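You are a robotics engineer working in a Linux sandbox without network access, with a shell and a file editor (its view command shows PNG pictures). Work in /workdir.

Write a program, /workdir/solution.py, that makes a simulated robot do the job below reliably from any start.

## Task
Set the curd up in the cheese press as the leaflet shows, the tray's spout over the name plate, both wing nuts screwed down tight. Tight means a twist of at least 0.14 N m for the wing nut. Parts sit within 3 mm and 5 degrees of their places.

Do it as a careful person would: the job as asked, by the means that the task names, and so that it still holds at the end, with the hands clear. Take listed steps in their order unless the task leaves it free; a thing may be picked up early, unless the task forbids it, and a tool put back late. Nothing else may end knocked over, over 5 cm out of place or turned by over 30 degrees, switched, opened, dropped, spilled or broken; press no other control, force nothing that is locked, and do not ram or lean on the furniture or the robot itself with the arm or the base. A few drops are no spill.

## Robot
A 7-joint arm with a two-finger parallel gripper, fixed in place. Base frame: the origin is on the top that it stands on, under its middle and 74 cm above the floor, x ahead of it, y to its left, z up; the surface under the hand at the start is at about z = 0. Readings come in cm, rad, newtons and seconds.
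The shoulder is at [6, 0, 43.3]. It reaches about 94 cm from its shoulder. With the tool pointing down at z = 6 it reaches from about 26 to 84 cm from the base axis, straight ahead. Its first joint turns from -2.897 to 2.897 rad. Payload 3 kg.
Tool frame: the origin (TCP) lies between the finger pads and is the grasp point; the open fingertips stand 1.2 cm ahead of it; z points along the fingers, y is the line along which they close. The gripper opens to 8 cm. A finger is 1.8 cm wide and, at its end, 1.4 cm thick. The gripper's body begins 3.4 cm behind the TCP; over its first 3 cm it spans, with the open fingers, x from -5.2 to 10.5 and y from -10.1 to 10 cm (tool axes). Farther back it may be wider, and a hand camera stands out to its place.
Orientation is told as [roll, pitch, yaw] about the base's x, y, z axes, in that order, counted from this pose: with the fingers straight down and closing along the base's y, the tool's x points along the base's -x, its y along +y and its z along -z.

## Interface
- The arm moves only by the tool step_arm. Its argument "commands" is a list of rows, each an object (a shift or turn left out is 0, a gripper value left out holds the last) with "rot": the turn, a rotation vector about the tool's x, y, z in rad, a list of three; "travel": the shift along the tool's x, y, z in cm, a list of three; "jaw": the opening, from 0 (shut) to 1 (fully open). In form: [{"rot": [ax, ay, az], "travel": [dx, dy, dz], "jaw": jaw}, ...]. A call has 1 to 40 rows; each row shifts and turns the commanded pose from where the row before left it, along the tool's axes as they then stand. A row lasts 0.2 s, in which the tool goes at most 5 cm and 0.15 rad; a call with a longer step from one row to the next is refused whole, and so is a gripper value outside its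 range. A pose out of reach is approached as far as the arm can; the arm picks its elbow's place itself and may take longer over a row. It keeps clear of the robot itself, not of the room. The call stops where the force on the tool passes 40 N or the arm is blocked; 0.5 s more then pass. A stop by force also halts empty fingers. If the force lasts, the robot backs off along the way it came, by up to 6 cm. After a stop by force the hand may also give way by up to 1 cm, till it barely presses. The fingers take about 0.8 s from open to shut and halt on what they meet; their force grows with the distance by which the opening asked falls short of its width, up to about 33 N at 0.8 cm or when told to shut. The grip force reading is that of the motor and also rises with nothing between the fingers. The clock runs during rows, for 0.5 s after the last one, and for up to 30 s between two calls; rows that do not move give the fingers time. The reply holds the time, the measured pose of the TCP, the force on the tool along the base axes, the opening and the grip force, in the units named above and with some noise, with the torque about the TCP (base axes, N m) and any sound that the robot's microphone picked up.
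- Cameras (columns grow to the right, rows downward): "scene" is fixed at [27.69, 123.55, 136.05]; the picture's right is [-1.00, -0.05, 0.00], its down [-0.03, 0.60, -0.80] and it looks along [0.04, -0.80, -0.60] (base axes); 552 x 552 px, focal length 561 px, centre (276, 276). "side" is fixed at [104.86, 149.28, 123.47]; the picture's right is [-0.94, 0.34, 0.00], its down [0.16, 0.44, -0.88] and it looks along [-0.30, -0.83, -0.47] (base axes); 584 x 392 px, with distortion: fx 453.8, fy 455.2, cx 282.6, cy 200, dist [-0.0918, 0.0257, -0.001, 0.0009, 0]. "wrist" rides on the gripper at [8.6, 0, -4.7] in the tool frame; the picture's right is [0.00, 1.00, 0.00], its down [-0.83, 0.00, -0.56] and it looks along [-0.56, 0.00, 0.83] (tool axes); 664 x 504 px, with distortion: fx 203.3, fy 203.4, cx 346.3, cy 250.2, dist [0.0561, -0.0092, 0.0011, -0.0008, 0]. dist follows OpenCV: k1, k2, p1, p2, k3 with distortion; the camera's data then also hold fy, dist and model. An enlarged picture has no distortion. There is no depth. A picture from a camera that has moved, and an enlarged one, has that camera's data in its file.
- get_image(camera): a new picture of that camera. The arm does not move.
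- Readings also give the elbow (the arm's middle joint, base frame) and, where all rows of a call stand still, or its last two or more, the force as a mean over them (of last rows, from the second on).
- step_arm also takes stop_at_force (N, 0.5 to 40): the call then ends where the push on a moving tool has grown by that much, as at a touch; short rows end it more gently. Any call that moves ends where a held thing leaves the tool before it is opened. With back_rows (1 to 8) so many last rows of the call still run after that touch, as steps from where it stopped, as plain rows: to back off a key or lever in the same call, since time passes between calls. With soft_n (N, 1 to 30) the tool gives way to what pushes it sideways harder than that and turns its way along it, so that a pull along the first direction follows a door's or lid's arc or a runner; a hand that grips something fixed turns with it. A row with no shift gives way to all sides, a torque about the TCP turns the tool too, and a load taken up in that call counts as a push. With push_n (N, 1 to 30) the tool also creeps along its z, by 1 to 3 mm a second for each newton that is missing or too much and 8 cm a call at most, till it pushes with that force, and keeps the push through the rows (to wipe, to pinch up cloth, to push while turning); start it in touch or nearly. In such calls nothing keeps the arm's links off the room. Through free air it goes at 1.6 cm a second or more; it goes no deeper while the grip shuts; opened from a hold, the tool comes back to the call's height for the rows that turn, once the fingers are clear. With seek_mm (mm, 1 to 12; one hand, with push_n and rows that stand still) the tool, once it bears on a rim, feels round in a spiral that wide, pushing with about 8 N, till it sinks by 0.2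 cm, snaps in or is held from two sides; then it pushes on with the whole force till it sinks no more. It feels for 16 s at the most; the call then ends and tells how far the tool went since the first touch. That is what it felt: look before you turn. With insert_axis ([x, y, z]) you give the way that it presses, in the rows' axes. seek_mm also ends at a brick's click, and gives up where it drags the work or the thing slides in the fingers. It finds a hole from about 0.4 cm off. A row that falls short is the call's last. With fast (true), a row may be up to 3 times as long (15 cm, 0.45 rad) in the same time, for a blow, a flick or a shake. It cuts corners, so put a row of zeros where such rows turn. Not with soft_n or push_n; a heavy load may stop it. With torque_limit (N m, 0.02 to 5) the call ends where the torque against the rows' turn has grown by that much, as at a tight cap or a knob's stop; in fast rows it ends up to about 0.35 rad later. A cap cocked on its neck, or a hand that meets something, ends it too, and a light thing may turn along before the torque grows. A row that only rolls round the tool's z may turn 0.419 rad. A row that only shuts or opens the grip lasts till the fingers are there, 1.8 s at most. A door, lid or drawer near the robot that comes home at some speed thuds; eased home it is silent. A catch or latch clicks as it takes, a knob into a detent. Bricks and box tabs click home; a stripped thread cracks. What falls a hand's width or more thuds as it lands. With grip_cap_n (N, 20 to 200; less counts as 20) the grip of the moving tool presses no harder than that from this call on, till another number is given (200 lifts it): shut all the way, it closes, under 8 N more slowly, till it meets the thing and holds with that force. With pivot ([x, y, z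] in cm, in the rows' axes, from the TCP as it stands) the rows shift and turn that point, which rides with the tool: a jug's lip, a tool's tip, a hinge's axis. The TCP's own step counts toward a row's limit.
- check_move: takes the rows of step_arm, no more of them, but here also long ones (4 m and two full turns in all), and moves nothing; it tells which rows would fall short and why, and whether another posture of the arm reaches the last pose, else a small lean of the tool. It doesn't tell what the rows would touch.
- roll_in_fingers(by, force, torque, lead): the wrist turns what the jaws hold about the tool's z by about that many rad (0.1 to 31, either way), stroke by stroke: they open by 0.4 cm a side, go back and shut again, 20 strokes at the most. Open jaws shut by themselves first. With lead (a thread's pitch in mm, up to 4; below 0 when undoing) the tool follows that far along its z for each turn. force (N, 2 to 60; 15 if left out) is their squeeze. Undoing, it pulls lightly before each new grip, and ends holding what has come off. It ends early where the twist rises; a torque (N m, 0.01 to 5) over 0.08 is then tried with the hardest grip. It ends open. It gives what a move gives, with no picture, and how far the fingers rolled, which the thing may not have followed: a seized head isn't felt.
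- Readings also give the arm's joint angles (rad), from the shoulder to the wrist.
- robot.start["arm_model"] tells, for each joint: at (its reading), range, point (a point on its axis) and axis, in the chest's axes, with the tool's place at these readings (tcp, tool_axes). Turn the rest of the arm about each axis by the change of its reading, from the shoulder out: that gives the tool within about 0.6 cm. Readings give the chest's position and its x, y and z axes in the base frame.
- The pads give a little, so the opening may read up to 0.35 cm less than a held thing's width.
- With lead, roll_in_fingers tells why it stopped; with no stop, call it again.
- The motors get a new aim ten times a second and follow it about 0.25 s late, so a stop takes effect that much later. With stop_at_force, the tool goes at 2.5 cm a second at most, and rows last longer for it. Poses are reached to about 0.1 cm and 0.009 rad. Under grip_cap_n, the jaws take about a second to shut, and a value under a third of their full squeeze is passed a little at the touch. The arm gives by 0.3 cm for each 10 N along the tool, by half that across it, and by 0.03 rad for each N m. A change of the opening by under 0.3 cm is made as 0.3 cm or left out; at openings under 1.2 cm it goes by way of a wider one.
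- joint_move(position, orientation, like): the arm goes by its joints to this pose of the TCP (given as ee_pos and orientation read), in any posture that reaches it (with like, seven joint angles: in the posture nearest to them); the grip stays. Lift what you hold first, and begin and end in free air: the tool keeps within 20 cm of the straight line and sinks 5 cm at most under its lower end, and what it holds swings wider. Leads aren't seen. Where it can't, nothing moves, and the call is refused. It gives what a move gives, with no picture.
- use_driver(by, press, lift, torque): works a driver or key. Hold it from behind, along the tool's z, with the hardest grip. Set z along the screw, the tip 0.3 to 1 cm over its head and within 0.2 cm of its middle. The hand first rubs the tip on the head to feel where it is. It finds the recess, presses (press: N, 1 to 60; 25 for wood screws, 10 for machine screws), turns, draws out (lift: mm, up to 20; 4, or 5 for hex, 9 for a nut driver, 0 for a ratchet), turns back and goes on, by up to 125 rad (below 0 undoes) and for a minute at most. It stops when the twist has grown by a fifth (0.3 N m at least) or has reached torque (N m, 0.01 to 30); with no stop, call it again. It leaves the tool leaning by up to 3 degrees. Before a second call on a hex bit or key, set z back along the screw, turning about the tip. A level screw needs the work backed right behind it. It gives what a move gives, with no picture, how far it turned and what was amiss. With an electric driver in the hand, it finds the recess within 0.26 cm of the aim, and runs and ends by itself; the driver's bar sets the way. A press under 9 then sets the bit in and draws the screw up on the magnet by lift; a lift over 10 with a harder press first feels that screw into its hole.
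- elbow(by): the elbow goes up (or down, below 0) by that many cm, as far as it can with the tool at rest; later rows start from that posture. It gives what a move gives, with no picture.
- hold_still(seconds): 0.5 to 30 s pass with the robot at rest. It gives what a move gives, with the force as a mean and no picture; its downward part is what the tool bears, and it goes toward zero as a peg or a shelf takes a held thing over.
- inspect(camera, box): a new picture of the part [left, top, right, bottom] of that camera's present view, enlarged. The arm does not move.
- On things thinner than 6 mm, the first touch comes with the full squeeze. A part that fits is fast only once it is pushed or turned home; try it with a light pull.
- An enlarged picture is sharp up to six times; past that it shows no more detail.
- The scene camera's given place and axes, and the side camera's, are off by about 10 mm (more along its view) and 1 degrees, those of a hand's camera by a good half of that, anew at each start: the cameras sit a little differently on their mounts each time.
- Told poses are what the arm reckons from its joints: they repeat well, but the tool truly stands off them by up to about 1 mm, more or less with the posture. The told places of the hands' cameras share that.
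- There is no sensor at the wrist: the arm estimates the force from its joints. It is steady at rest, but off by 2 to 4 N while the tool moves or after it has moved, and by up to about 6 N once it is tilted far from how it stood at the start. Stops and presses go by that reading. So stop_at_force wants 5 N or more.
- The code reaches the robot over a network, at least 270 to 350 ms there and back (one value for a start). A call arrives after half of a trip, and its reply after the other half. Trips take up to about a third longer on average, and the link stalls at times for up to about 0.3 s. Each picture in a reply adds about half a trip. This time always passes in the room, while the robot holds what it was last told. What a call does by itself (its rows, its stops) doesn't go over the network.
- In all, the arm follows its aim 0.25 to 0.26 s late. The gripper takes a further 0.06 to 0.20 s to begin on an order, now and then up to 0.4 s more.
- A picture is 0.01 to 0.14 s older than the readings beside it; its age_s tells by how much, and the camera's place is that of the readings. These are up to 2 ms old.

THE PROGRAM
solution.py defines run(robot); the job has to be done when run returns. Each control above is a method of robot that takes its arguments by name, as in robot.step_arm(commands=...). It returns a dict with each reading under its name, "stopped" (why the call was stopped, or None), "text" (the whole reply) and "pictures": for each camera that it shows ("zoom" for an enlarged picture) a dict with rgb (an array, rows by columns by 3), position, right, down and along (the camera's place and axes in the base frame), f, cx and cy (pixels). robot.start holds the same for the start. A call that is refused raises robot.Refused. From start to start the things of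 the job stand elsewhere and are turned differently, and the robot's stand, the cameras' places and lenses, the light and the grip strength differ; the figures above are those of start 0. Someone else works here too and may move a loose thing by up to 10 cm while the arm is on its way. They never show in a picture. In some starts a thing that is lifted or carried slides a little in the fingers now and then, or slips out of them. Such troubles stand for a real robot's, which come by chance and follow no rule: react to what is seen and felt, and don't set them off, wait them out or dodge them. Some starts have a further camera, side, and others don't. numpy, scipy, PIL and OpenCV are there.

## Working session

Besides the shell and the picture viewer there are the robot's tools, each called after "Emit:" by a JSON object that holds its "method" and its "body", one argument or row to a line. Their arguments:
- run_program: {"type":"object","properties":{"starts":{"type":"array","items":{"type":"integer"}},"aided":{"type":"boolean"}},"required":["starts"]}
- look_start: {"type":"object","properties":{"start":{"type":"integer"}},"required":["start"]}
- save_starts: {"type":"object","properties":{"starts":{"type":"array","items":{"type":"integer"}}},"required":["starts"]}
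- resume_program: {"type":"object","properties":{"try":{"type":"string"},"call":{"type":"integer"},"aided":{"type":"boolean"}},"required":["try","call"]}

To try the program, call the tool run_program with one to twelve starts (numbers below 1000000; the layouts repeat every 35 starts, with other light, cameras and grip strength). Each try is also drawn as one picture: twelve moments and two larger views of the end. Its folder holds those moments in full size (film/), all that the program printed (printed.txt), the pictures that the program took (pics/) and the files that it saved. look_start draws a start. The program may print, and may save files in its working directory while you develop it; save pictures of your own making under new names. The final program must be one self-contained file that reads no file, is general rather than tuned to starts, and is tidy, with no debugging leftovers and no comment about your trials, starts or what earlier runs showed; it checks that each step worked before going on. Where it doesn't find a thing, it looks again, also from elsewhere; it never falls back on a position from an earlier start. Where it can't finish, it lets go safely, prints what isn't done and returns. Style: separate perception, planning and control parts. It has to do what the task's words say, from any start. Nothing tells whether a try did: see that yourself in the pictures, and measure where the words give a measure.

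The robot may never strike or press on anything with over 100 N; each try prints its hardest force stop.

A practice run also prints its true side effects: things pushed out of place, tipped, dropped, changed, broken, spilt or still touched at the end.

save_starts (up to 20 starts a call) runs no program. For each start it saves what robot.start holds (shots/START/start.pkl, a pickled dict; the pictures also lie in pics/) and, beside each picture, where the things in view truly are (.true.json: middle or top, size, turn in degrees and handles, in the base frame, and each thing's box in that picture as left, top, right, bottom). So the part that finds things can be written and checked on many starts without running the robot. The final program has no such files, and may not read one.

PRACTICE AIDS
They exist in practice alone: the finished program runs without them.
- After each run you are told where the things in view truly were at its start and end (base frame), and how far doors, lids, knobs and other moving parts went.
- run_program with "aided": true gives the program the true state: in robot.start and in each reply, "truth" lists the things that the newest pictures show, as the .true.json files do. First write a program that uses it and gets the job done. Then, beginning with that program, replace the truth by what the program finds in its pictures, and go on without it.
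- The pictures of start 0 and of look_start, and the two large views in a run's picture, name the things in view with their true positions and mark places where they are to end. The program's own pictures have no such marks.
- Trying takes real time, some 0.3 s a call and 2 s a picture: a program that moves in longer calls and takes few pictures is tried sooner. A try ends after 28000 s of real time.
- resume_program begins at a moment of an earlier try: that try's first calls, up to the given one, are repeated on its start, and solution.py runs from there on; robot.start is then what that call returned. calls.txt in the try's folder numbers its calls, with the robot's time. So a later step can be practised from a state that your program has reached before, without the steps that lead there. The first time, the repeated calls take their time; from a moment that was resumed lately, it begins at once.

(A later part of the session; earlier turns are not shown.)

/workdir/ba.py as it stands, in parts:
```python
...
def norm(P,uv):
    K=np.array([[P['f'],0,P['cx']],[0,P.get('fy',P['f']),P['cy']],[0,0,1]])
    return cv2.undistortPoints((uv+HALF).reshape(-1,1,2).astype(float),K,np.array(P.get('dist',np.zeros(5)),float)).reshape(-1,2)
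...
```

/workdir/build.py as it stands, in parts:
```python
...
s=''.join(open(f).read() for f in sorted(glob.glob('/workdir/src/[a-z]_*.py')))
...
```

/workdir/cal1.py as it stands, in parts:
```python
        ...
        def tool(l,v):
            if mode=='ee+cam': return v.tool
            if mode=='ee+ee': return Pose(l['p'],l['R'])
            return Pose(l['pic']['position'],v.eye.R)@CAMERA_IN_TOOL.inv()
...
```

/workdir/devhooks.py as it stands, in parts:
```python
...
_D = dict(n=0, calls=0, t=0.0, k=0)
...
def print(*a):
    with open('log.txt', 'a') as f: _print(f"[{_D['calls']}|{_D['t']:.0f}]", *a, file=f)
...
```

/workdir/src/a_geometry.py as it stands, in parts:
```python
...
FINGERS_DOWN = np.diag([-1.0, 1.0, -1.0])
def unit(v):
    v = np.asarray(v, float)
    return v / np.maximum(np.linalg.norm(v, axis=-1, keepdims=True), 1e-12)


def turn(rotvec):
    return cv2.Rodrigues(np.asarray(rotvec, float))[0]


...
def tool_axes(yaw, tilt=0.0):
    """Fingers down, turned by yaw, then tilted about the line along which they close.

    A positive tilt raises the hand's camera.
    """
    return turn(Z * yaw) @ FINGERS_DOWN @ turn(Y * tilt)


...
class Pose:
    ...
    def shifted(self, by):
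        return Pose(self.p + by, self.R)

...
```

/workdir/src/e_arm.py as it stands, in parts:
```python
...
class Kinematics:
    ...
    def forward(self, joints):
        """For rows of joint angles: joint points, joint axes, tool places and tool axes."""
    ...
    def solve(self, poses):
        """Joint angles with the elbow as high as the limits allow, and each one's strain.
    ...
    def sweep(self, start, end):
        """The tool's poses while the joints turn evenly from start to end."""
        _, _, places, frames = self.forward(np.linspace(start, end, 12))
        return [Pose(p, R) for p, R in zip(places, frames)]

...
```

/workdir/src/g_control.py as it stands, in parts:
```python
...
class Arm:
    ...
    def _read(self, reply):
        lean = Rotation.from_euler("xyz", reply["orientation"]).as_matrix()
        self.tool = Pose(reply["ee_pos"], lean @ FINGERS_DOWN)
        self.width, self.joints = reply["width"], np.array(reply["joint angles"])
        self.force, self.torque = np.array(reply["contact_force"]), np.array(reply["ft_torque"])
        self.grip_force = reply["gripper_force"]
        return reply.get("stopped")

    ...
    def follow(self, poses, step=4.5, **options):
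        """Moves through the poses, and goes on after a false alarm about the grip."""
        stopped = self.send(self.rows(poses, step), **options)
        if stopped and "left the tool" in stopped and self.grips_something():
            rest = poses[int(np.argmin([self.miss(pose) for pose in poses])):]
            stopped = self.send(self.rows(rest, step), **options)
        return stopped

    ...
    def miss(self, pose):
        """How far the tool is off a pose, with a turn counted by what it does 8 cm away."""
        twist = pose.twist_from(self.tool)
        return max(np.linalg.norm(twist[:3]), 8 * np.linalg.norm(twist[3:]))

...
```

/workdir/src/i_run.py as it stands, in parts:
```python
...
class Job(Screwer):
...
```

```bash
cd /workdir && cat src/i_run* src/b_z_kinds* mock.py
```

```text
# ======================================================================================
# Control: the job
# ======================================================================================

MOST_SETBACKS = 9


class Job(Screwer):
    def __init__(self, robot):
        super().__init__(robot)
        self.tightened = []

    def prepare(self):
        for _ in range(3):
            try:
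                self.survey(self.find_press())
                return self.measure_press()
            except Setback as setback:
                print("While looking round:", setback)
        raise GiveUp("the press could not be measured")

    def fetch(self, step):
        """Takes a part for a step from where it lies to its seat, laying it anew if need be."""
        scene, moves = self.scene, 0
        seat = seat_of(step, scene.press)
        noted = sorted((part for part in scene.loose if part.kind is step.kind),
                       key=lambda part: np.linalg.norm((part.middle - seat.p)[:2]) > 3)
        if not noted:
            raise Setback("none is in sight")
        part, views = self.examine(noted[0])
        if step.kind is not NUT_KIND and sits_in_place(step, part, scene.press):
            return scene.note_seated(step, part)
        for _ in range(8):
            transfer = self.planner.transfer(part, step, moves)
            if not transfer:
                self.planner.unreached.clear()
                self.make_room(part, step)
            elif not self.pick_up(step.kind, transfer.pick, views):
                part = min((p for p in scene.loose if p.kind is step.kind),
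                           key=lambda p: np.linalg.norm(p.middle - part.middle))
            elif not transfer.to_seat:
                part, views = self.examine(self.put_aside(transfer.put.part.axis[2] > 0.85))
                moves += 1
            elif step.kind is NUT_KIND:
                return scene.note_seated(step, self.insert(step))
            else:
                part, views = self.check_seat(step, self.insert(step).pose.R)
                if step in scene.seated:
                    return None
        raise Setback("it was not brought into a good grip")

    def make_room(self, part, step):
        """Moves aside a neighbour that keeps the hand from a part."""
        for rough in self.planner.in_the_way(part, step):
            neighbour, views = self.examine(rough)
            transfer = self.planner.relocation(neighbour, EASY)
            if transfer:
                if self.pick_up(neighbour.kind, transfer.pick, views):
                    self.put_aside(transfer.put.part.axis[2] > 0.85,
                                   [Body(KEPT_FREE, Pose(p.middle * (1, 1, 0)))
                                    for p in (part, neighbour)])
                return
        raise Setback("no way to take it was found")

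    def carry_out(self, step, tight=False):
        """Works on a step till it is done, taking stock anew after each setback."""
        self.planner.unreached.clear()
        for self.setbacks in range(MOST_SETBACKS):
            try:
                if self.setbacks:
                    self.recover(step)
                if step not in self.scene.seated:
                    self.fetch(step)
                if step.kind is NUT_KIND and (self.scene.seated[step].p[2] > NEAR_WASHER):
                    self.run_down(step)
                if tight:
                    self.tighten(step)
                    self.tightened.append(step)
                return
            except Setback as setback:
                print(f"Setback with the {step.kind.name}: {setback}")
        raise GiveUp(f"the {step.kind.name} gave too many setbacks")

    def free_hand(self):
        """Puts down what the hand holds, opens it and lifts it."""
        if self.still_holds():
            self.put_aside(True)
        self.arm.set_jaws(min(max(self.arm.width + 1.0, 3.0), FULL_OPENING))
        self.arm.follow([self.kinematics.within_span(self.arm.tool.shifted(4 * Z), 0, FULL_STRETCH)])

    def recover(self, step):
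        """Frees the hand and looks for the step's part: on its seat, then all round."""
        scene, seat = self.scene, seat_of(step, self.scene.press)
        left_there = not self.still_holds() and np.linalg.norm((self.arm.tool.p - seat.p)[:2]) < 10
        self.free_hand()
        scene.seated.pop(step, None)
        scene.update()
        self.measure_press()
        if left_there or step.kind is NUT_KIND:
            score, part, _ = self.look_at_seat(step, seat.R)
            if score > SURE and sits_in_place(step, part, scene.press):
                return scene.note_seated(step, part)
        if self.setbacks % 3:
            return self.survey(slant=0.4 * (self.setbacks % 2 == 0))
        return self.survey(self.overview(self.kinematics.polar(scene.press.pose)[0]), spread=1.25)

    def run(self):
        self.prepare()
        for step in LEAFLET_STEPS:
            self.carry_out(step)
        for step in reversed(NUT_STEPS):
            self.carry_out(step, tight=True)

    def left_to_do(self):
        seated = self.scene.seated if self.scene else ()
        return ([f"seat a {step.kind.name}" for step in LEAFLET_STEPS if step not in seated]
                + ["tighten a wing nut" for step in NUT_STEPS if step not in self.tightened])

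    def withdraw(self):
        """Lets go safely and takes the hand well clear."""
        arm = self.arm
        try:
            self.free_hand()
        except (Setback, arm.robot.Refused):
            if self.still_holds():
                arm.feel(arm.tool.shifted(-arm.tool.p[2] * Z), GENTLE, 6)
                self.let_go(self.grip)
        clear = arm.tool.shifted(Z * max(0, 34 - arm.tool.p[2]))
        arm.follow([self.kinematics.within_span(clear, FULL_FOLD, WRIST_SPAN[1])])


def run(robot):
    job = Job(robot)
    try:
        job.run()
        print("The press is set up, and both wing nuts are tight.")
    except (GiveUp, robot.Refused) as reason:
        print(f"Stopped, as {reason}. Not done: {', '.join(job.left_to_do())}.")
    job.withdraw()


def attitudes(*sets):
    """Rotations from sets of (headings, over how many degrees, tilt about x)."""
    return np.vstack([yaws(count, whole * DEG) @ turn(X * tilt * DEG)
                      for count, whole, tilt in sets])


@dataclasses.dataclass(eq=False)
class Grip:
    """A way to hold a part: the tool's pose on it, the width held and a cost to rank it by.

    A final grip will do for setting the part into the press; others only for laying it anew.
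    The fingers come to the part wider open than it is by a margin.
    """
    tool: Pose
    width: float
    cost: float
    final: bool
    margin: float = 1.3

    @property
    def opening(self):
        return min(self.width + self.margin, FULL_OPENING)

    @property
    def release(self):
        return min(self.width + 1.0, FULL_OPENING)


def grips(point, heading, width, tilts, depths, cost=0.0, final=True, roll=0, margin=1.3):
    """Grips that have a point of the part between the pads, depths ahead of the TCP."""
    return [Grip(Pose(np.array(point) - depth * R[:, 2], R), width,
                 cost + 0.5 * (tilt * DEG) ** 2 + 1.2 * (depth - 0.3) ** 2, final, margin)
            for tilt in tilts for depth in depths
            for R in [tool_axes(heading * DEG, tilt * DEG) @ turn(X * roll * DEG)]]


@dataclasses.dataclass(eq=False)
class Kind:
    """What is known of a sort of part.

    colours: (mean, spread) of log red over green, log blue over green and log brightness,
        all against the grey board.
    attitudes: how it may lie.
    seat: the height of its underside in the finished press.
    entry: the height at which its guide begins.
    proud: how far over its seat a touch may stop it, once it is in its guide.
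    seeks_below: up to how far over its seat it may be pressed to feel for the way in.
    circles: radii by which it shows where its colour does not.
    turns: how many times a turn about its axis gives the same shape; 0 if it is round.
    reversible: its two ends are alike.
    usual_lean: how far (degrees) from upright it is likely to be found.
    settles: the lean (degrees) at which it may be let go on the board.
    drop: how far over its seat it may be let go.
    soft: it takes no hard grip.
    """
    name: str
    shape: Shape
    colours: list
    attitudes: np.ndarray
    grips: list
    seat: float
    entry: float
    proud: float = 0.6
    seeks_below: float = np.inf
    circles: tuple = ()
    turns: int = 0
    reversible: bool = True
    usual_lean: float = 135.0
    settles: float = 0.0
    drop: float = 0.0
    soft: bool = False


class Part(Body):
    def __init__(self, kind, pose):
        super().__init__(kind.shape, pose)
        self.kind = kind


UPRIGHT, LYING = (1, 360, 0), (16, 180, 90)
LEANING = (UPRIGHT, (8, 360, 11), (12, 360, 22))
ALL_TILTS = range(-90, 91, 15)
STEEL = ((0.03, 0.03, 0.1), (0.09, 0.09, 0.7))
YELLOW = [((0.2, -0.8, 0.1), (0.13, 0.3, 0.7))]
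GREEN = [((-0.27, -0.14, 0.0), (0.11, 0.12, 0.6))]
PAPER = [((0.05, -0.03, 0.65), (0.06, 0.07, 0.35))]


def tray_grips():
    wall = 4.86
    places = [(x, wall, 0) for x in (0, -2.4, 2.4)] + [(x, -wall, 0) for x in (-2.6, 2.6)]
    places += [(s * wall, y, 90) for s in SIDES for y in (0, -3.2, 3.2)]
    return [grip for x, y, heading in places for flip in (0, 180)
            for grip in grips((x, y, 1.5), heading + flip, 0.27, (-20, -10, 0, 10, 20),
                              (0.55, 0.75), 0.1 * min(abs(x), abs(y)))]


def crossbar_grips():
    found = []
    for x, margin in itertools.product((0, 1.5, 3, -1.5, -3), (1.3, 0.7)):
        found += grips((x, 0, 0.8), 0, 2.4, (-10, 0, 10, 20), (0.4, 0.65, 0.9),
                       0.1 * x ** 2 + 1.3 - margin, margin=margin)
    for x, side, margin in itertools.product((2, 4, 6, POST_X), SIDES, (1.3, 0.7)):
        found += grips((side * x, 0, 0.8), 0, 2.8 if x == POST_X else 2.4, (-45, -25, 0, 30, 45),
                       (0.45, 0.7, 0.9), 0.07 * x ** 2 + 1.3 - margin, False, margin=margin)
    for x, roll in itertools.product((0, 2, -2), (-24, -12, 12, 24)):
        found += grips((x, 0, 0.7), 0, 2.65, (0,), (0.5, 0.7, 0.9), abs(roll) / 30, False, roll)
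    # Beside the board's edge, one fingertip stays over the board and one goes down to the table.
    for x, side, roll in itertools.product((0, 3, -3, 5.5, -5.5), SIDES, (11.5, 13)):
        found += grips((x, 0, 0.09 + 3.0 * np.sin(roll * DEG)), 0, 2.45, (0,), (FINGERTIP_Z,),
                       0.07 * x ** 2 + roll / 6, False, side * roll, 0.7)
    return found


def washer_grips():
    """From above; where that is cramped, slanted or with a corner of each fingertip."""
    found = grips((0, 0, 0.25), 0, 2.4, (-10, 0, 10), (0.45, 0.65, 0.85, 1.05))
    for side, tilt, aside in itertools.product(SIDES, (5, 10, 14, 17, 20, 25, 30, 45), (-0.6, 0, 0.6)):
        R = tool_axes(0, side * tilt * DEG)
        level = 0.08 + (0.65 + aside) * np.sin(tilt * DEG)
        if level < 0.3:
            tool = Pose(level * Z - R @ (side * aside, 0, FINGERTIP_Z), R)
            found += [Grip(tool, 2.4, 2.3 - margin + abs(aside) + tilt / 30 + 4 * level, False, margin)
                      for margin in (1.3, 0.7)]
    return found


def wing_nut_grips():
    by_wings = [grip for skew in (0, -7, 7)
                for grip in grips((0, 0, 1.55), 90 + skew, 4.2, range(-165, 166, 5),
                                  (0.25, 0.45, 0.65), abs(skew) / 30, final=False)]
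    end_to_end = [grip for spin in range(-30, 31, 10) for side in SIDES
                  for grip in grips((0, 0, 0.8), spin, 1.6, (0,), (0.52, 0.65, 0.8),
                                    (spin / 30) ** 2, False, side * 90, 1.7)]
    return grips((0, 0, 0.7), 0, 1.65, (-10, 0, 10), (0.7, 0.85)) + by_wings + end_to_end


TRAY_KIND = Kind(
    "tray", TRAY, [STEEL], attitudes((72, 360, 0)), tray_grips(),
    seat=3.7, entry=4.11, proud=0.35, circles=(3.8, 4.2), turns=1, reversible=False)
CURD_KIND = Kind(
    "curd", CURD, [((0.06, -0.12, 0.7), (0.05, 0.06, 0.3))], attitudes(*LEANING, LYING),
    grips((0, 0, 3.0), 0, 5.8, ALL_TILTS, (0.3,))
    + grips((0, 0, 3.6), 0, 5.8, ALL_TILTS, (0.3,), 0.2),
    seat=4.1, entry=4.4, proud=0.7, seeks_below=0.0, usual_lean=40, settles=15, soft=True)
MOULD_KIND = Kind(
    "mould", MOULD, [((0.05, -0.01, 0.5), (0.07, 0.06, 0.35))], attitudes(*LEANING, LYING),
    grips((0, 0, 5.0), 0, 7.39, ALL_TILTS, (0.3,))
    + grips((0, 0, 5.7), 0, 7.39, ALL_TILTS, (0.3,), 0.2),
    seat=4.1, entry=8.9, proud=0.25, seeks_below=1.0, usual_lean=40, settles=15)
FOLLOWER_KIND = Kind(
    "follower", FOLLOWER, [((0.27, -0.31, 0.12), (0.07, 0.08, 0.3))],
    attitudes(*LEANING, (16, 360, 137)),
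    grips((0, 0, 2.1), 0, 1.6, range(-30, 31, 10), (0.4, 0.6, 0.8))
    + grips((0, 0, 0.55), 0, 6.16, range(-180, 180, 15), (0.0, 0.6), 0.5, final=False),
    seat=8.9, entry=10.7, reversible=False, usual_lean=40, settles=60, drop=0.5)
BLOCK_KIND = Kind(
    "block", BLOCK, [((0.27, -0.14, -0.5), (0.07, 0.08, 0.3))], attitudes(*LEANING, LYING),
    grips((0, 0, 1.9), 0, 3.79, ALL_TILTS, (0.3, 0.6))
    + grips((0, 0, 1.4), 0, 3.79, ALL_TILTS, (0.3,), 0.1),
    seat=9.9, entry=12.1, settles=20, drop=1.0)
CROSSBAR_KIND = Kind(
    "crossbar", CROSSBAR,
    [((-0.27, -0.12, -0.1), (0.1, 0.08, 0.4)), ((-0.06, -0.02, 0.55), (0.05, 0.06, 0.25))],
    attitudes((60, 180, 0), (120, 360, 28)), crossbar_grips(),
    seat=12.7, entry=POST_TOP, seeks_below=4.0, turns=2, settles=20)
SPRING_KIND = Kind(
    "spring", SPRING, [((0.95, -0.17, -0.6), (0.3, 0.15, 0.6))], attitudes(UPRIGHT, LYING),
    grips((0, 0, 1.9), 0, 1.6, ALL_TILTS, (0.3, 0.55, 0.75))
    + grips((0, 0, 1.4), 0, 1.6, ALL_TILTS, (0.3, 0.55, 0.75), 0.1),
    seat=14.1, entry=POST_TOP, settles=12, drop=1.0)
WASHER_KIND = Kind(
    "washer", WASHER, [STEEL], attitudes(UPRIGHT), washer_grips(),
    seat=16.9, entry=POST_TOP, circles=(0.5, 1.2), drop=0.5)
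NUT_KIND = Kind(
    "wing nut", WING_NUT, [((0.28, -0.85, -0.35), (0.1, 0.22, 0.6))],
    attitudes((12, 180, 0), (12, 180, 180), (24, 360, 90), (24, 360, 65), (24, 360, 115)),
    wing_nut_grips(),
    seat=POST_TOP - 0.2, entry=POST_TOP, proud=0.45, turns=2, reversible=False, settles=24)

Step = collections.namedtuple("Step", "kind side")
LEAFLET_STEPS = (
    [Step(kind, 0) for kind in (TRAY_KIND, CURD_KIND, MOULD_KIND, FOLLOWER_KIND, BLOCK_KIND,
                                CROSSBAR_KIND)]
    + [Step(kind, side) for kind in (SPRING_KIND, WASHER_KIND, NUT_KIND) for side in SIDES])
NUT_STEPS = LEAFLET_STEPS[-2:]
# kinematic mock with stubbed vision: catches plain code errors in the control part.  usage: mock.py survey.pkl start
import sys,os,pickle,glob
os.makedirs('/tmp/mock',exist_ok=True); os.chdir('/tmp/mock')
if os.path.exists('log.txt'): os.remove('log.txt')
exec(open('/workdir/solution.py').read())
st=pickle.load(open(f'/workdir/shots/{sys.argv[2]}/start.pkl','rb')); d=_load('/workdir/'+sys.argv[1])
class Rob:
    class Refused(Exception): pass
    def __init__(s): s.start=st; s.T=Pose(st['ee_pos'],Rotation.from_euler('xyz',st['orientation']).as_matrix()@FINGERS_DOWN); s.w=8; s.t=0; s.n=0
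    def rep(s,stop=None): return {'ee_pos':s.T.p.round(2).tolist(),'orientation':Rotation.from_matrix(s.T.R@FINGERS_DOWN).as_euler('xyz').tolist(),'width':s.w,'joint angles':KIN.solve([s.T])[0][0].tolist(),'contact_force':[0,0,0],'ft_torque':[0,0,.3*(s.w<3)*(s.n%4==3)*3],'stopped':stop,'time':s.t,'gripper_force':(5 if 4.8<s.w<6 else 30) if G.get('w') else 15*(s.n%4==3 and s.w<3),'text':''}
    def step_arm(s,commands,**o):
        assert 1<=len(commands)<=40; import json; json.dumps(commands); json.dumps(o)
        for r in commands:
            a,t=np.array(r.get('rot',[0,0,0])),np.array(r.get('travel',[0,0,0])); s.t+=.2
            assert np.linalg.norm(t)<=5 and np.linalg.norm(a)<=(.419 if not a[:2].any() and not t.any() else .15),r
            s.T=s.T@Pose(t,turn(a))
            if 'jaw' in r:
                assert 0<=r['jaw']<=1; s.w=max(8*r['jaw'],G.get('w',0) if r['jaw']*8<G.get('w',0) else 0)
        if 'torque_limit' in o and 'push_n' not in o and abs(commands[-2]['rot'][2])<.2:
            s.n+=1
            if s.n%4==3: return s.rep('torque')
        if G.get('pull') and 'stop_at_force' in o: G['pull']=0; return s.rep('force')
        if 'push_n' in o: G['pull']=1
        return s.rep()
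    def hold_still(s,seconds): return s.rep()
    def check_move(s,commands): return {'text':'every row is in reach'}
    def inspect(s,**k): return {'pictures':{'zoom':s.get_image()['pictures']['wrist']}}
    def get_image(s,**k):
        R=s.T.R@CAMERA_IN_TOOL.R; return {'pictures':{'wrist':{**{a:b for a,b in st['pictures']['wrist'].items() if a!='dist'},'right':R[:,0],'down':R[:,1],'along':R[:,2]}}}
G={}; KIN=Kinematics(st)
_ov=_dump=lambda *a,**k:None
fit=lambda b,*a,**k:b; support=lambda *a,**k:.8; likeness=lambda *a,**k:.8; locate=lambda kind,place,*a,**k:(.8,min((p for p in J[0].scene.loose if p.kind is kind),key=lambda p:np.linalg.norm(p.middle-place)))
by_its_spout=lambda t,*a:(.5,t); sharpened=lambda p,*a,**k:(.8,p); J=[]
def prep(s): J.append(s); s.scene=_scene(d); s.planner=Planner(s.kinematics,s.scene)
Job.prepare=prep
Scene.note_loose_parts=lambda *a:None
_pu=Handler.pick_up
def pu(s,kind,pick,*a,**k): G['w']=pick.grip.width-.8*kind.soft; return _pu(s,kind,pick,*a,**k)
Handler.pick_up=pu
_lg=Handler.let_go
def lg(s,*a,**k):
    G['w']=0; p=_lg(s,*a,**k)
    return p if p.pose.axis[2]>.99 else p.placed(Pose(np.r_[p.middle[:2],1.2]))
Handler.let_go=lg
if len(sys.argv)>3: exec(open('/workdir/'+sys.argv[3]).read())
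run(Rob())
```

```bash
cd /workdir && cat x_a.py | head -60; cat devhooks.py; cat build.py; cat lg.sh; ls runs | tail -20
```

```text
def _run(s):
    s.prepare(); r = s.arm.robot.r; arm = s.arm; d = _load(RESUME); part = d['part']
    def show(a): return f"{a.get('width')}/{a.get('gripper_force')}" + ('!' + a['stopped'].split('row ')[1][0] if a.get('stopped') else '')
    J = lambda w, **k: {'jaw': w / 8, **k}
    home = arm.tool; global _ov
    out = []
    for _ in range(40):
        r.step_arm(commands=[J(7.1)])
        a = r.step_arm(commands=[J(5.25), {}, {}, {}]); b = r.hold_still(seconds=0.5); out.append(show(b))
    print(*out)
    r.step_arm(commands=[J(7.1)])
    for ask in (5.3, 5.4, 5.45, 5.5):
        arm.send([J(ask), {}, {}, {}]); arm.wait(1)
        s.held = part.placed(home.inv() @ part.pose); s.held.shape = Squashed(CURD, (arm.width + .05) / 5.8); s.check_hold = lambda: None
        print('ask', ask, arm.width, arm.grip_force); s.look_in_hand()
        arm.follow([home.shifted(1.5 * Z)], 0.45); s.look_in_hand()
        for k in range(2):
            arm.follow([home.shifted(10 * Z + -5 * X)], 4.5); arm.follow([home.shifted(4 * Z - 20 * Y - 5 * X + 10 * Z)], 4.5); arm.follow([home.shifted(10 * Z - 5 * X)], 4.5); arm.follow([home.shifted(2 * Z)], 4.5); s.look_in_hand()
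        print(arm.width, arm.grip_force, arm.force)
        arm.feel(home, CREEP, 6); arm.set_jaws(7.1); arm.follow([home])
Job.run = _run
Job.withdraw = lambda s: None


# ---- development hooks (not in the final build)
import pickle as _pk, time as _tm, os as _os, traceback as _tb
from PIL import Image as _Im, ImageDraw as _Dr
cv2.setNumThreads(1)
np.set_printoptions(precision=2, suppress=True, linewidth=200)
_D = dict(n=0, calls=0, t=0.0, k=0)
_print = print
def print(*a):
    with open('log.txt', 'a') as f: _print(f"[{_D['calls']}|{_D['t']:.0f}]", *a, file=f)
class _Spy:
    def __init__(s, r): s.r = r; s.start = r.start; s.Refused = r.Refused
    def __getattr__(s, n):
        f = getattr(s.r, n)
        def g(**k):
            _D['calls'] += 1; r = f(**k); _D['t'] = r.get('time', _D['t'])
            if r.get('stopped'): print('     STOP', r['stopped'].split(';')[0].replace('stopped in ', '').replace('the force on the tool changed by as much as was asked', 'F')[:90], r.get('ee_pos'), r.get('contact_force'))
            _D['text'] = r.get('text', '')
            if 'gripper_force' in r: _D['gf'] = r['gripper_force']
            if r.get('sound') or r.get('sounds') or 'heard' in r.get('text', ''): print('     SOUND', [l for l in r['text'].split('\n') if 'sound' in l or 'heard' in l])
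            if n == 'check_move' and 'short' in r['text']: print('     check', r['text'][:200])
            return r
        return g
def _ov(view, bodies, label, screens=()):
    im = np.ascontiguousarray((255 * np.clip(view.rgb / 255., 0, 1) ** .75).astype(np.uint8))
    for b, c in zip(bodies, [(255, 0, 255), (0, 255, 255)] * 9):
        (P,), T, (vis,) = b.shape.edges(b.pose.local([view.eye.p])); W = b.pose(P[vis])
        for u in view.project(W[view.shows(W, screens)]): cv2.circle(im, (int(u[0] * 16), int(u[1] * 16)), 18, c, -1, cv2.LINE_AA, 4)
    cv2.putText(im, f"{_D['calls']} {label}", (5, 28), 0, .9, (255, 255, 0), 2); _D['k'] += 1
    _Im.fromarray(im).save(f"ov_{_D['calls']:04d}_{_D['k'] % 10}_{label.split()[0]}.jpg", quality=85)
def _dump(name, **k):
    def enc(v):
        if isinstance(v, View): return ('View', {a: enc(b) for a, b in v.__dict__.items() if a not in ('screens', 'rgb')}, cv2.imencode('.png', v.rgb)[1], v.opening)
        if isinstance(v, Part): return ('Part', v.kind.name, v.pose.p, v.pose.R)
        if isinstance(v, Body): return ('Body', [n for n, s in globals().items() if s is v.shape][0], v.pose.p, v.pose.R)
        if isinstance(v, Pose): return ('Pose', v.p, v.R)
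        if isinstance(v, list): return [enc(x) for x in v]
        return v
    _pk.dump({a: enc(b) for a, b in k.items()}, open(name, 'wb'))
def _dec(v):
    if isinstance(v, list): return [_dec(x) for x in v]
    if isinstance(v, tuple) and v and isinstance(v[0], str):
        if v[0] == 'Pose': return Pose(*v[1:])
        if v[0] == 'Part': return Part([s.kind for s in LEAFLET_STEPS if s.kind.name == v[1]][0], Pose(*v[2:]))
        if v[0] == 'Body': return Body(globals()[v[1]], Pose(*v[2:]))
        if v[0] == 'View':
            w = View.__new__(View); w.__dict__.update({a: _dec(b) for a, b in v[1].items()}); w.rgb = cv2.imdecode(v[2], 1)
            w.screens = [Body(hand_shape(round(v[3], 1)), w.tool)]; return w
    return v
def _state(job):
    S = job.scene
    return dict(press=S.press, board=S.board, leaflets=S.leaflets, cloth=cv2.imencode('.png', np.uint8(S.cloth.heights * 20))[1], centre=S.cloth.centre, loose=S.loose,
                seated=[[LEAFLET_STEPS.index(s), p] for s, p in S.seated.items()], mount=job.arm.mount, grey=job.grey)
def _scene(d):
    S = Scene(d['press']); S.board, S.leaflets, S.loose = d['board'], d['leaflets'], d['loose']; S.cloth = Relief(d['centre']); S.cloth.heights[:] = cv2.imdecode(d['cloth'], 0) / 20
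    S.seated = {LEAFLET_STEPS[i]: p for i, p in d['seated']}; S.update(); return S
def _load(f): return {a: _dec(b) for a, b in _pk.load(open(f, 'rb')).items()}
def _desc(job, p):
    B = job.scene.press.pose; return f"{p.kind.name} at {B.local(p.middle)} axis {B.R.T @ p.pose.axis}"
def _wrap(owner, name):
    def deco(f):
        old = owner[name] if isinstance(owner, dict) else getattr(owner, name)
        new = lambda *a, **k: f(old, *a, **k)
        owner.__setitem__(name, new) if isinstance(owner, dict) else setattr(owner, name, new)
    return deco
@_wrap(View, '__init__')
def _(old, s, pic, tcp, opening, *a): s.opening = opening; old(s, pic, tcp, opening, *a)
@_wrap(Rover, 'look')
def _(old, s, *a, **k): v = old(s, *a, **k); _D['views'] = _D.get('views', [])[-5:] + [v]; return v
@_wrap(Rover, 'survey')
def _(old, s, *a, **k):
    old(s, *a, **k); print('SURVEY', [f"{p.kind.name[:3]}{s.scene.press.pose.local(p.middle)[:2].round()}" for p in s.scene.loose])
    _dump(f"survey_{_D['calls']}.pkl", views=_D['views'], **_state(s))
@_wrap(Rover, 'measure_press')
def _(old, s):
    old(s); P = s.scene.press; print('press', P.pose.p, round(rotvec(P.pose.R)[2] / DEG, 2), round(support(P, _D['views'][-2:], s.scene.stack, .4), 2))
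@_wrap(Rover, 'examine')
def _(old, s, rough):
    try: p, views = old(s, rough)
    except Setback:
        _dump(f"exam_{_D['calls']}.pkl", views=_D['views'][-3:], part=rough, **_state(s)); _ov(_D['views'][-1], [rough], 'notfound'); raise
    _dump(f"exam_{_D['calls']}.pkl", views=views, part=p, **_state(s))
    print(' exam', _desc(s, p), [round(float(likeness(p, [v], s.scene.screens)), 2) for v in views]); _ov(views[-1], [p], 'exam'); return p, views
@_wrap(Planner, 'transfer')
def _(old, s, part, step, *a):
    t = _tm.process_time(); r = old(s, part, step, *a)
    if r.pick: print(f"  plan seat={r.to_seat} {r.pick.cost:.1f}+{r.put.cost:.1f} tilt {angle(r.pick.tool.axis, -Z) / DEG:.0f}>{angle(r.put.tool.axis, -Z) / DEG:.0f} lean {angle(r.put.part.axis, Z) / DEG:.0f} grip {r.pick.grip.tool.p} w {r.pick.grip.width:.1f} cpu {_tm.process_time() - t:.0f}")
    return r
@_wrap(globals(), 'in_hand')
def _(old, e, view):
    sc, p = old(e, view); d = p.pose.twist_from(e.pose); T = view.tool.R.T
    print(f"  hand {sc:.2f} d {T @ (p.middle - e.middle)} rot {(T @ d[3:] / DEG).round(1)} w {view.opening}"); _ov(view, [p], 'hand')
    _dump(f"hand_{_D['calls']}.pkl", view=view, expected=e, part=p); return sc, p
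@_wrap(Handler, 'sight_seat')
def _(old, s, step):
    a = seat_of(step, s.scene.press); g = s.guide_for(step)[0]; r = old(s, step); print('  seat shift', r.p - a.p)
    _dump(f"seat_{_D['calls']}.pkl", view=_D['views'][-1], guide=g, held=s.held, **_state(s))
    if g.shape is not PRESS: _ov(_D['views'][-1], [g.placed(Pose(np.r_[r.p[:2], g.pose.p[2]], g.pose.R))], 'guide')
    return r
@_wrap(Handler, 'lower')
def _(old, s, tool, entry, drop):
    r = old(s, tool, entry, drop); print('  lower', r, s.arm.tool.p - tool.p, 'drop', round(drop, 2), 'F', s.arm.force); return r
@_wrap(Handler, 'look_at_seat')
def _(old, s, step, R):
    sc, p, views = old(s, step, R); _ov(views[-1], [p], 'seated', s.scene.screens); _dump(f"check_{_D['calls']}.pkl", views=views, part=p, **_state(s))
    print(f"  seat check {step.kind.name}: {sc:.2f} off {p.pose.p - seat_of(step, s.scene.press).p} tilt {angle(p.pose.axis, Z) / DEG:.1f}", 'ok' if sits_in_place(step, p, s.scene.press) else 'BAD'); return sc, p, views
@_wrap(Handler, 'close_on')
def _(old, s, kind, w):
    r = old(s, kind, w)
    if kind.soft or not r: print('  close', r, w, s.arm.width, s.arm.grip_force)
    return r
@_wrap(Arm, 'seek_down')
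def _(old, s):
    a = s.tool.p; old(s); print('  SEEK', s.tool.p - a, _D['text'].split('\n')[0][:200])
@_wrap(Screwer, 'start_thread')
def _(old, s):
    z = s.arm.tool.p[2]; r = old(s); print('  thread', r, round(s.arm.tool.p[2] - z, 2), s.arm.force, s.arm.torque); return r
@_wrap(Screwer, 'measure_nut')
def _(old, s, step):
    a = s.nut_on(step)
    try: old(s, step)
    finally: _dump(f"nut_{_D['calls']}.pkl", views=_D['views'][-2:], part=a, **_state(s))
    b = s.nut_on(step); print(f"  nut {step.side} z {b.pose.p[2]:.2f} d {b.pose.p - a.pose.p} dyaw {((heading(b.pose.R) - heading(a.pose.R)) / DEG + 90) % 180 - 90:.0f} sup {support(b, _D['views'][-2:], (), .4):.2f} q {s.arm.joints}"); _ov(_D['views'][-1], [b], 'nut')
@_wrap(Screwer, 'stroke')
def _(old, s, step, pace):
    _D['loaded'] = []; r = old(s, step, pace)
    if r or len(_D['loaded']) > 2: print(f"   stroke {step.side} z {s.nut_on(step).pose.p[2]:.2f} {r} left {s.stroke_left(s.nut_on(step)) / DEG:.0f} T/w/gf {' '.join(_D['loaded'])}")
    return r
@_wrap(Arm, 'roll')
def _(old, s, *a, **k):
    r = old(s, *a, **k); _D.setdefault('loaded', []).append(f"{s.torque[2]}/{s.width}/{_D['gf']}"); return r
@_wrap(Arm, 'follow')
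def _(old, s, poses, *a, **k):
    q = s.joints; r = old(s, poses, *a, **k)
    if not r and len(poses) > 1 and not k and s.miss(poses[-1]) > 0.5:
        i = int(np.argmin([s.miss(p) for p in poses])); print(f'   SHORT {i}/{len(poses)} at', s.tool.p, 'miss', round(s.miss(poses[i]), 1), 'q', q, '>', s.joints, 'goal', poses[-1].p, [l for l in _D['text'].split('\n') if 'short' in l][:1])
    return r
@_wrap(Job, 'carry_out')
def _(old, s, step, tight=False):
    if step not in s.scene.seated or tight: _dump(f"state_{_D['calls']}.pkl", **_state(s)); print('STEP', step.kind.name, step.side, 'tight' * tight, f'cpu {_tm.process_time():.0f}')
    old(s, step, tight)
@_wrap(Job, 'prepare')
def _(old, s):
    if not RESUME: return old(s)
    d = _load(RESUME); s.scene = _scene(d); s.planner = Planner(s.kinematics, s.scene); s.arm.mount, s.grey = d['mount'], d['grey']
@_wrap(globals(), 'run')
def _(old, robot):
    r = _Spy(robot)
    if RESUME:
        _D['calls'] = int(RESUME.split('_')[-1][:-4]); f = _os.path.dirname(RESUME) + '/start.pkl'
        st = _pk.load(open(f if _os.path.exists(f) else '/workdir/shots/%d/start.pkl' % (int(RESUME.split('start')[1].split('/')[0]) % 35), 'rb'))
        r.start = {**st, **robot.start, 'pictures': st['pictures'], 'chest position': st['chest position'], 'chest axes': st['chest axes']}
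    _pk.dump({**r.start, 'pictures': {'wrist': r.start['pictures']['wrist']}}, open('start.pkl', 'wb'))
    try: old(r)
    except Exception as e: print(_tb.format_exc()[-1200:]); _print(repr(e))
    print('END cpu', round(_tm.process_time()))
import sys,glob
s=''.join(open(f).read() for f in sorted(glob.glob('/workdir/src/[a-z]_*.py')))
a=sys.argv[1:]
if a[:1]!=['final']:
    s+=open('/workdir/devhooks.py').read()+f"RESUME = {('/workdir/'+a[0]) if a and a[0]!='-' else None!r}\n"
    if len(a)>1: s+=open(a[1]).read()
compile(s,'solution.py','exec'); open('/workdir/solution.py','w').write(s); print(s.count('\n'),'lines')
#!/bin/bash
# lg.sh run [from] [to] : compact log
awk -v a=${2:-0} -v b=${3:-99999} '{split($1,x,/[\[|]/); if (x[2]>=a && x[2]<=b) print}' runs/$1/log.txt | sed 's/  */ /g; s/\[ /[/g; s/|[0-9]*\]/]/' | cut -c1-${W:-150}
028_start60
028_start83
028_start86
028_start87
029_start55
030_start87
031_start61
031_start62
031_start63
031_start64
031_start65
031_start66
031_start67
031_start68
031_start69
031_start89
032_start68
033_start68
034_start68
035_start68
```

```bash
cd /workdir && grep -h "joint_move" runs/031_start6[1-9]/calls.txt | head -30; grep -c joint_move runs/031_*/calls.txt; sed -n 1,140p src/a_geometry.py
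```

```text
19 30.6 s joint_move
53 105.4 s joint_move
62 124.8 s joint_move
72 140.3 s joint_move
86 173.5 s joint_move
116 229.9 s joint_move
127 248.9 s joint_move
201 374.8 s joint_move
209 389.9 s joint_move
240 441.3 s joint_move
248 454.9 s joint_move
253 465.5 s joint_move
255 470.4 s joint_move
260 480.5 s joint_move
262 485.3 s joint_move
274 502.8 s joint_move
288 525.2 s joint_move
297 539.3 s joint_move
307 561.4 s joint_move
340 614.0 s joint_move
345 623.7 s joint_move
462 857.4 s joint_move
475 884.4 s joint_move
500 923.6 s joint_move
516 953.0 s joint_move
554 1014.2 s joint_move
559 1027.9 s joint_move
574 1056.1 s joint_move
605 1110.4 s joint_move
613 1127.0 s joint_move
runs/031_start61/calls.txt:35
runs/031_start62/calls.txt:28
runs/031_start63/calls.txt:55
runs/031_start64/calls.txt:31
runs/031_start65/calls.txt:48
runs/031_start66/calls.txt:26
runs/031_start67/calls.txt:21
runs/031_start68/calls.txt:41
runs/031_start69/calls.txt:21
runs/031_start89/calls.txt:36
"""Sets the curd up in the cheese press as the leaflet shows.

Lengths are in cm and angles in rad. The file has five parts: geometry, the shapes
of the things, perception, planning and control.
"""
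import collections
import copy
import dataclasses
import functools
import itertools

import cv2
import numpy as np
from scipy import ndimage
from scipy.spatial import ConvexHull
from scipy.spatial.transform import Rotation

# ======================================================================================
# Geometry
# ======================================================================================

X, Y, Z = np.eye(3)
DEG = np.pi / 180
FINGERS_DOWN = np.diag([-1.0, 1.0, -1.0])


def unit(v):
    v = np.asarray(v, float)
    return v / np.maximum(np.linalg.norm(v, axis=-1, keepdims=True), 1e-12)


def turn(rotvec):
    return cv2.Rodrigues(np.asarray(rotvec, float))[0]


def rotvec(matrix):
    return Rotation.from_matrix(matrix).as_rotvec()


def angle(a, b):
    return float(np.arctan2(np.linalg.norm(np.cross(a, b)), np.dot(a, b)))


def swing(a, b):
    """The smallest rotation that takes direction a to direction b."""
    axis = np.cross(a, b)
    if np.linalg.norm(axis) < 1e-9:
        axis = np.cross(a, X if abs(a[0]) < 0.9 else Y)
    return turn(unit(axis) * angle(a, b))


def heading(R):
    return np.arctan2(R[1, 0], R[0, 0])


def tool_axes(yaw, tilt=0.0):
    """Fingers down, turned by yaw, then tilted about the line along which they close.

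    A positive tilt raises the hand's camera.
    """
    return turn(Z * yaw) @ FINGERS_DOWN @ turn(Y * tilt)


def yaws(count, whole=2 * np.pi):
    return np.array([turn(Z * whole * k / count) for k in range(count)])


class Pose:
    def __init__(self, p=(0.0, 0.0, 0.0), R=None):
        self.p = np.array(p, float)
        self.R = np.eye(3) if R is None else np.array(R, float)

    def __matmul__(self, other):
        return Pose(self.p + self.R @ other.p, self.R @ other.R)

    def __call__(self, points):
        return np.asarray(points, float) @ self.R.T + self.p

    def local(self, points):
        return (np.asarray(points, float) - self.p) @ self.R

    def inv(self):
        return Pose(-self.p @ self.R, self.R.T)

    def shifted(self, by):
        return Pose(self.p + by, self.R)

    def nudged(self, twist):
        """Shifted by twist[:3] and turned about its own origin by twist[3:] (outer axes)."""
        return Pose(self.p + twist[:3], turn(twist[3:]) @ self.R)

    def twist_from(self, other):
        return np.r_[self.p - other.p, rotvec(self.R @ other.R.T)]

    def towards(self, other, share):
        return self.nudged(share * other.twist_from(self))

    @property
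    def axis(self):
        return self.R[:, 2]


class Tube:
    """An upright cylinder, with a bore if one is given."""

    def __init__(self, radius, bottom, top, bore=0.0, at=(0.0, 0.0)):
        self.radius, self.bottom, self.top, self.bore = radius, bottom, top, bore
        self.at = np.array(at, float)
        a = np.linspace(0, 2 * np.pi, 24, endpoint=False)
        rim = self.at + radius * np.c_[np.cos(a), np.sin(a)]
        self.corners = np.vstack([np.c_[rim, np.full(len(a), z)] for z in (bottom, top)])

    def distance(self, points):
        r = np.linalg.norm(points[..., :2] - self.at, axis=-1)
        side = np.maximum(r - self.radius, self.bore - r) if self.bore else r - self.radius
        end = np.maximum(points[..., 2] - self.top, self.bottom - points[..., 2])
        outside = np.hypot(np.maximum(side, 0), np.maximum(end, 0))
        return outside + np.minimum(np.maximum(side, end), 0)

    def entry(self, points, ray, skin):
        """How many lengths of each ray lie between its point and the solid under its skin."""
        dz = np.where(np.abs(ray[:, 2]) < 1e-9, 1e-9, ray[:, 2])
        t0, t1 = (self.bottom + skin - points[:, 2]) / dz, (self.top - skin - points[:, 2]) / dz
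        enter, leave = self._crossing(points, ray, self.radius - skin)
        enter = np.maximum(np.maximum(enter, np.minimum(t0, t1)), 0)
        leave = np.minimum(leave, np.maximum(t0, t1))
        if self.bore:
            bore_in, bore_out = self._crossing(points, ray, self.bore + skin)
            enter = np.where((bore_in <= enter) & (enter < bore_out), bore_out, enter)
        return np.where(enter < leave, enter, np.inf)

    def _crossing(self, points, ray, radius):
        q = points[:, :2] - self.at
        a = (ray[:, :2] ** 2).sum(1) + 1e-12
        b = (q * ray[:, :2]).sum(1)
        root = np.sqrt(np.maximum(b * b - a * ((q ** 2).sum(1) - radius ** 2), 0))
        return (-b - root) / a, (-b + root) / a


class Hull:
```

```bash
cd /workdir && cat > x_a.py <<'EOF'
def _run(s):
    r = s.arm.robot; arm = s.arm; K = s.kinematics
    rng = np.random.default_rng(1)
    def jm(q):
        _, _, p, R = K.forward(q[None]); T = Pose(p[0], R[0])
        lean = Rotation.from_matrix(T.R @ FINGERS_DOWN).as_euler('xyz'); t = _D['t']; q0 = arm.joints; T0 = arm.tool
        sw = K.sweep(q0, q); P = np.array([x.p for x in sw]); u = unit(T.p - T0.p); off = np.linalg.norm((P - T0.p) - np.outer((P - T0.p) @ u, u), axis=1).max()
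        try:
            a = r.joint_move(position=T.p.tolist(), orientation=lean.tolist(), like=q.tolist()); arm._read(a)
            print(f"dq {np.abs(q - q0).max():.2f} dist {np.linalg.norm(T.p - T0.p):.0f} off {off:.0f} sink {min(T.p[2], T0.p[2]) - P[:, 2].min():.1f} dt {_D['t'] - t:.1f} qerr {np.abs(arm.joints - q).max():.3f} miss {arm.miss(T):.2f}", a['text'].split('\n')[0][:150] if not a['text'].startswith('time') else '')
        except r.Refused as e:
            print(f"dq {np.abs(q - q0).max():.2f} dist {np.linalg.norm(T.p - T0.p):.0f} off {off:.0f} sink {min(T.p[2], T0.p[2]) - P[:, 2].min():.1f} REFUSED", str(e)[:200], q)
    arm.follow([arm.tool.shifted(15 * Z)])
    n = 0
    while n < 45:
        az = rng.uniform(-.8, .8); T = Pose(np.r_[6, 0, rng.uniform(40, 52)] + rng.uniform(28, 58) * turn(Z * az)[:, 0], tool_axes(az + rng.uniform(-1.8, 3.2), rng.uniform(-.5, 1.0)))
        (q,), (c,) = K.solve([T])
        if c < 4: jm(q); n += 1
    print('wild')
    q = K.solve([Pose((50, 0, 50), tool_axes(0, .3))])[0][0]; jm(q)
    jm(q + (0, 0, 0, 0, 2.7, -1.3, 0)); jm(q); jm(q + (0, 0, 0, 0, 2.7, -1.3, -2.7)); jm(q)
    jm(q + (1.5, .5, -1.5, 0, 0, 0, 0)); jm(q); jm(q + (0, 0, 0, 0, 0, 0, .02)); jm(q + (0, 0, 0, 0, 0, 0, .2));  jm(q + (0, 0, 0, 0, 0, 0, .7))
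Job.run = _run
Job.withdraw = lambda s: None
EOF
python3 build.py - x_a.py
```

```text
2979 lines
```

Emit:
{"method": "run_program", "body": {
  "starts": [0]
}}

```text
start 0: the program ran to its end; ended at 179 s after 56 calls; force stops 0; side effects: none; picture: runs/036_start0/film.png
truly, at the start (base frame, cm): whey tray middle [68.8, 11.1, 2.3], turned -135.0 degrees; drained curd middle [76.2, 19.4, 3.6], turned -150.0 degrees; cheese mould middle [50.8, 20.9, 4.5], turned 159.0 degrees; follower disc middle [58.8, 37.9, 2.5], turned -91.0 degrees; pressure block middle [59.8, -13.0, 1.4], turned -163.0 degrees; press crossbar middle [37.5, 12.7, 1.9], turned -82.0 degrees; press spring middle [43.4, -12.7, 2.6], turned -99.0 degrees; thick washer middle [38.5, -11.0, 2.3], turned -135.0 degrees; press spring middle [44.0, -22.1, 2.6], turned -79.0 degrees; thick washer middle [33.6, -15.9, 2.3], turned -135.0 degrees; wing nut middle [22.3, -17.3, 2.1], turned 25.0 degrees; wing nut middle [25.5, -10.6, 2.3], turned -135.0 degrees; cheese press bed middle [49.9, 1.8, 9.7], turned -135.0 degrees; grey dairy board middle [48.4, 3.2, 1.3], turned -135.0 degrees; yellow t-shirt middle [57.5, -28.5, 3.2], its own corners (two of the hem, then the upper outer ends) [[53.0, -24.4, 0.2], [57.2, -27.8, 0.1], [52.8, -38.0, 0.1], [59.4, -19.4, 0.1]], the middle of its top edge [62.7, -35.0, 0.3], 19% lying open; cheese press leaflet middle [86.8, 2.8, 13.3], turned -135.0 degrees
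truly, at the end (base frame, cm): whey tray middle [68.8, 11.1, 2.3], turned -135.0 degrees; drained curd middle [76.2, 19.4, 3.6], turned -150.0 degrees; cheese mould middle [50.8, 20.9, 4.5], turned 159.0 degrees; follower disc middle [58.8, 37.9, 2.5], turned -91.0 degrees; pressure block middle [59.8, -13.0, 1.4], turned -163.0 degrees; press crossbar middle [37.5, 12.7, 1.9], turned -82.0 degrees; press spring middle [43.4, -12.7, 2.6], turned -99.0 degrees; thick washer middle [38.5, -11.0, 2.3], turned -135.0 degrees; press spring middle [44.0, -22.1, 2.6], turned -79.0 degrees; thick washer middle [33.6, -15.9, 2.3], turned -135.0 degrees; wing nut middle [22.3, -17.3, 2.1], turned 25.0 degrees; wing nut middle [25.5, -10.6, 2.3], turned -135.0 degrees
```

```bash
cd /workdir && W=330 ./lg.sh 036_start0
```

```text
[2] dq 3.05 dist 15 off 1 sink -0.0 dt 5.2 qerr 0.015 miss 0.05 
[3] dq 1.63 dist 10 off 1 sink 0.0 dt 3.2 qerr 0.017 miss 0.03 
[4] dq 0.87 dist 21 off 1 sink 0.0 dt 2.2 qerr 0.014 miss 0.06 
[5] dq 3.03 dist 19 off 1 sink 0.0 dt 5.1 qerr 0.028 miss 0.05 
[6] dq 0.92 dist 18 off 2 sink 0.7 dt 2.3 qerr 0.003 miss 0.04 
[7] dq 2.25 dist 18 off 5 sink 1.7 dt 4.0 qerr 0.041 miss 0.06 
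[8] dq 0.93 dist 29 off 2 sink 0.1 dt 2.3 qerr 0.011 miss 0.04 
[9] dq 1.45 dist 22 off 3 sink -0.0 dt 3.0 qerr 0.010 miss 0.06 
[10] dq 0.37 dist 12 off 1 sink 0.0 dt 1.7 qerr 0.024 miss 0.02 
[11] dq 3.09 dist 21 off 2 sink 0.0 dt 5.2 qerr 0.026 miss 0.03 
[12] dq 0.87 dist 44 off 6 sink 0.0 dt 2.5 qerr 0.057 miss 0.03 
[13] dq 1.42 dist 20 off 1 sink 0.0 dt 2.9 qerr 0.006 miss 0.05 
[14] dq 0.39 dist 3 off 1 sink -0.0 dt 1.6 qerr 0.008 miss 0.05 
[15] dq 1.18 dist 14 off 1 sink -0.1 dt 2.6 qerr 0.038 miss 0.04 
[16] dq 1.24 dist 11 off 1 sink -0.0 dt 2.7 qerr 0.004 miss 0.03 
[17] dq 2.04 dist 52 off 7 sink 1.7 dt 3.8 qerr 0.051 miss 0.07 
[18] dq 1.03 dist 42 off 6 sink -0.0 dt 2.7 qerr 0.011 miss 0.06 
[19] dq 1.85 dist 36 off 5 sink 0.0 dt 3.5 qerr 0.003 miss 0.03 
[20] dq 1.84 dist 20 off 2 sink 0.0 dt 3.5 qerr 0.004 miss 0.05 
[21] dq 0.89 dist 20 off 1 sink -0.1 dt 2.4 qerr 0.101 miss 0.07 
[22] dq 2.23 dist 29 off 3 sink -0.1 dt 4.0 qerr 0.042 miss 0.04 
[23] dq 1.73 dist 8 off 1 sink 0.0 dt 3.3 qerr 0.010 miss 0.05 
[24] dq 0.46 dist 10 off 0 sink -0.0 dt 1.7 qerr 0.012 miss 0.06 
[25] dq 1.34 dist 34 off 3 sink -0.0 dt 2.8 qerr 0.051 miss 0.03 
[26] dq 0.78 dist 23 off 2 sink 0.0 dt 2.3 qerr 0.008 miss 0.02 
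[27] dq 1.87 dist 24 off 1 sink 0.0 dt 3.6 qerr 0.018 miss 0.07 
[28] dq 0.62 dist 39 off 3 sink 0.1 dt 2.7 qerr 0.292 miss 0.15 
[29] dq 2.42 dist 50 off 8 sink 0.0 dt 5.1 qerr 0.014 miss 0.04 
[30] dq 2.01 dist 48 off 8 sink 0.0 dt 3.7 qerr 0.042 miss 0.06 
[31] dq 1.51 dist 19 off 1 sink -0.1 dt 3.1 qerr 0.016 miss 0.04 
[32] dq 2.99 dist 15 off 1 sink 0.0 dt 5.0 qerr 0.020 miss 0.09 
[33] dq 1.88 dist 26 off 2 sink -0.0 dt 3.6 qerr 0.014 miss 0.04 
[34] dq 2.12 dist 14 off 1 sink 0.0 dt 3.9 qerr 0.040 miss 0.03 
[35] dq 0.95 dist 37 off 4 sink 0.1 dt 2.5 qerr 0.018 miss 0.05 
[36] dq 2.96 dist 19 off 1 sink 0.0 dt 5.0 qerr 0.041 miss 0.04 
[37] dq 0.54 dist 18 off 1 sink -0.0 dt 1.8 qerr 0.004 miss 0.06 
[38] dq 0.64 dist 25 off 2 sink -0.0 dt 1.9 qerr 0.024 miss 0.06 
[39] dq 0.68 dist 30 off 3 sink 0.0 dt 1.9 qerr 0.015 miss 0.04 
[40] dq 3.59 dist 23 off 1 sink 0.0 dt 5.9 qerr 0.022 miss 0.03 
[41] dq 2.13 dist 13 off 0 sink 0.1 dt 3.9 qerr 0.024 miss 0.05 
[42] dq 1.36 dist 19 off 0 sink -0.0 dt 2.9 qerr 0.008 miss 0.05 
[43] dq 0.90 dist 41 off 5 sink -0.0 dt 2.4 qerr 0.031 miss 0.07 
[44] dq 0.89 dist 36 off 4 sink 0.0 dt 2.4 qerr 0.002 miss 0.07 
[45] dq 0.99 dist 26 off 2 sink 0.0 dt 2.7 qerr 0.019 miss 0.06 
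[46] dq 2.59 dist 29 off 3 sink 0.0 dt 4.5 qerr 0.002 miss 0.07 
[46] wild
[47] dq 1.68 dist 19 off 2 sink -0.0 dt 3.2 qerr 0.028 miss 0.06 
[48] dq 2.70 dist 22 off 13 sink -0.0 dt 4.7 qerr 0.016 miss 0.06 
[49] dq 2.70 dist 23 off 13 sink 0.0 dt 4.6 qerr 0.033 miss 0.03 
[50] dq 2.70 dist 23 off 13 sink 0.0 dt 4.7 qerr 0.056 miss 0.06 
[51] dq 2.68 dist 22 off 13 sink 0.0 dt 4.6 qerr 0.004 miss 0.05 
[52] dq 1.50 dist 9 off 1 sink 2.8 dt 3.4 qerr 0.026 miss 0.03 
[53] dq 1.49 dist 9 off 0 sink 2.5 dt 3.4 qerr 0.010 miss 0.05 
[54] dq 0.02 dist 0 off 0 sink 0.0 dt 1.1 qerr 0.010 miss 0.04 
[55] dq 0.18 dist 0 off 0 sink 0.0 dt 1.3 qerr 0.004 miss 0.05 
[56] dq 0.50 dist 0 off 0 sink -0.0 dt 1.6 qerr 0.038 miss 0.04 
[56] The press is set up, and both wing nuts are tight.
[56] END cpu 1
```

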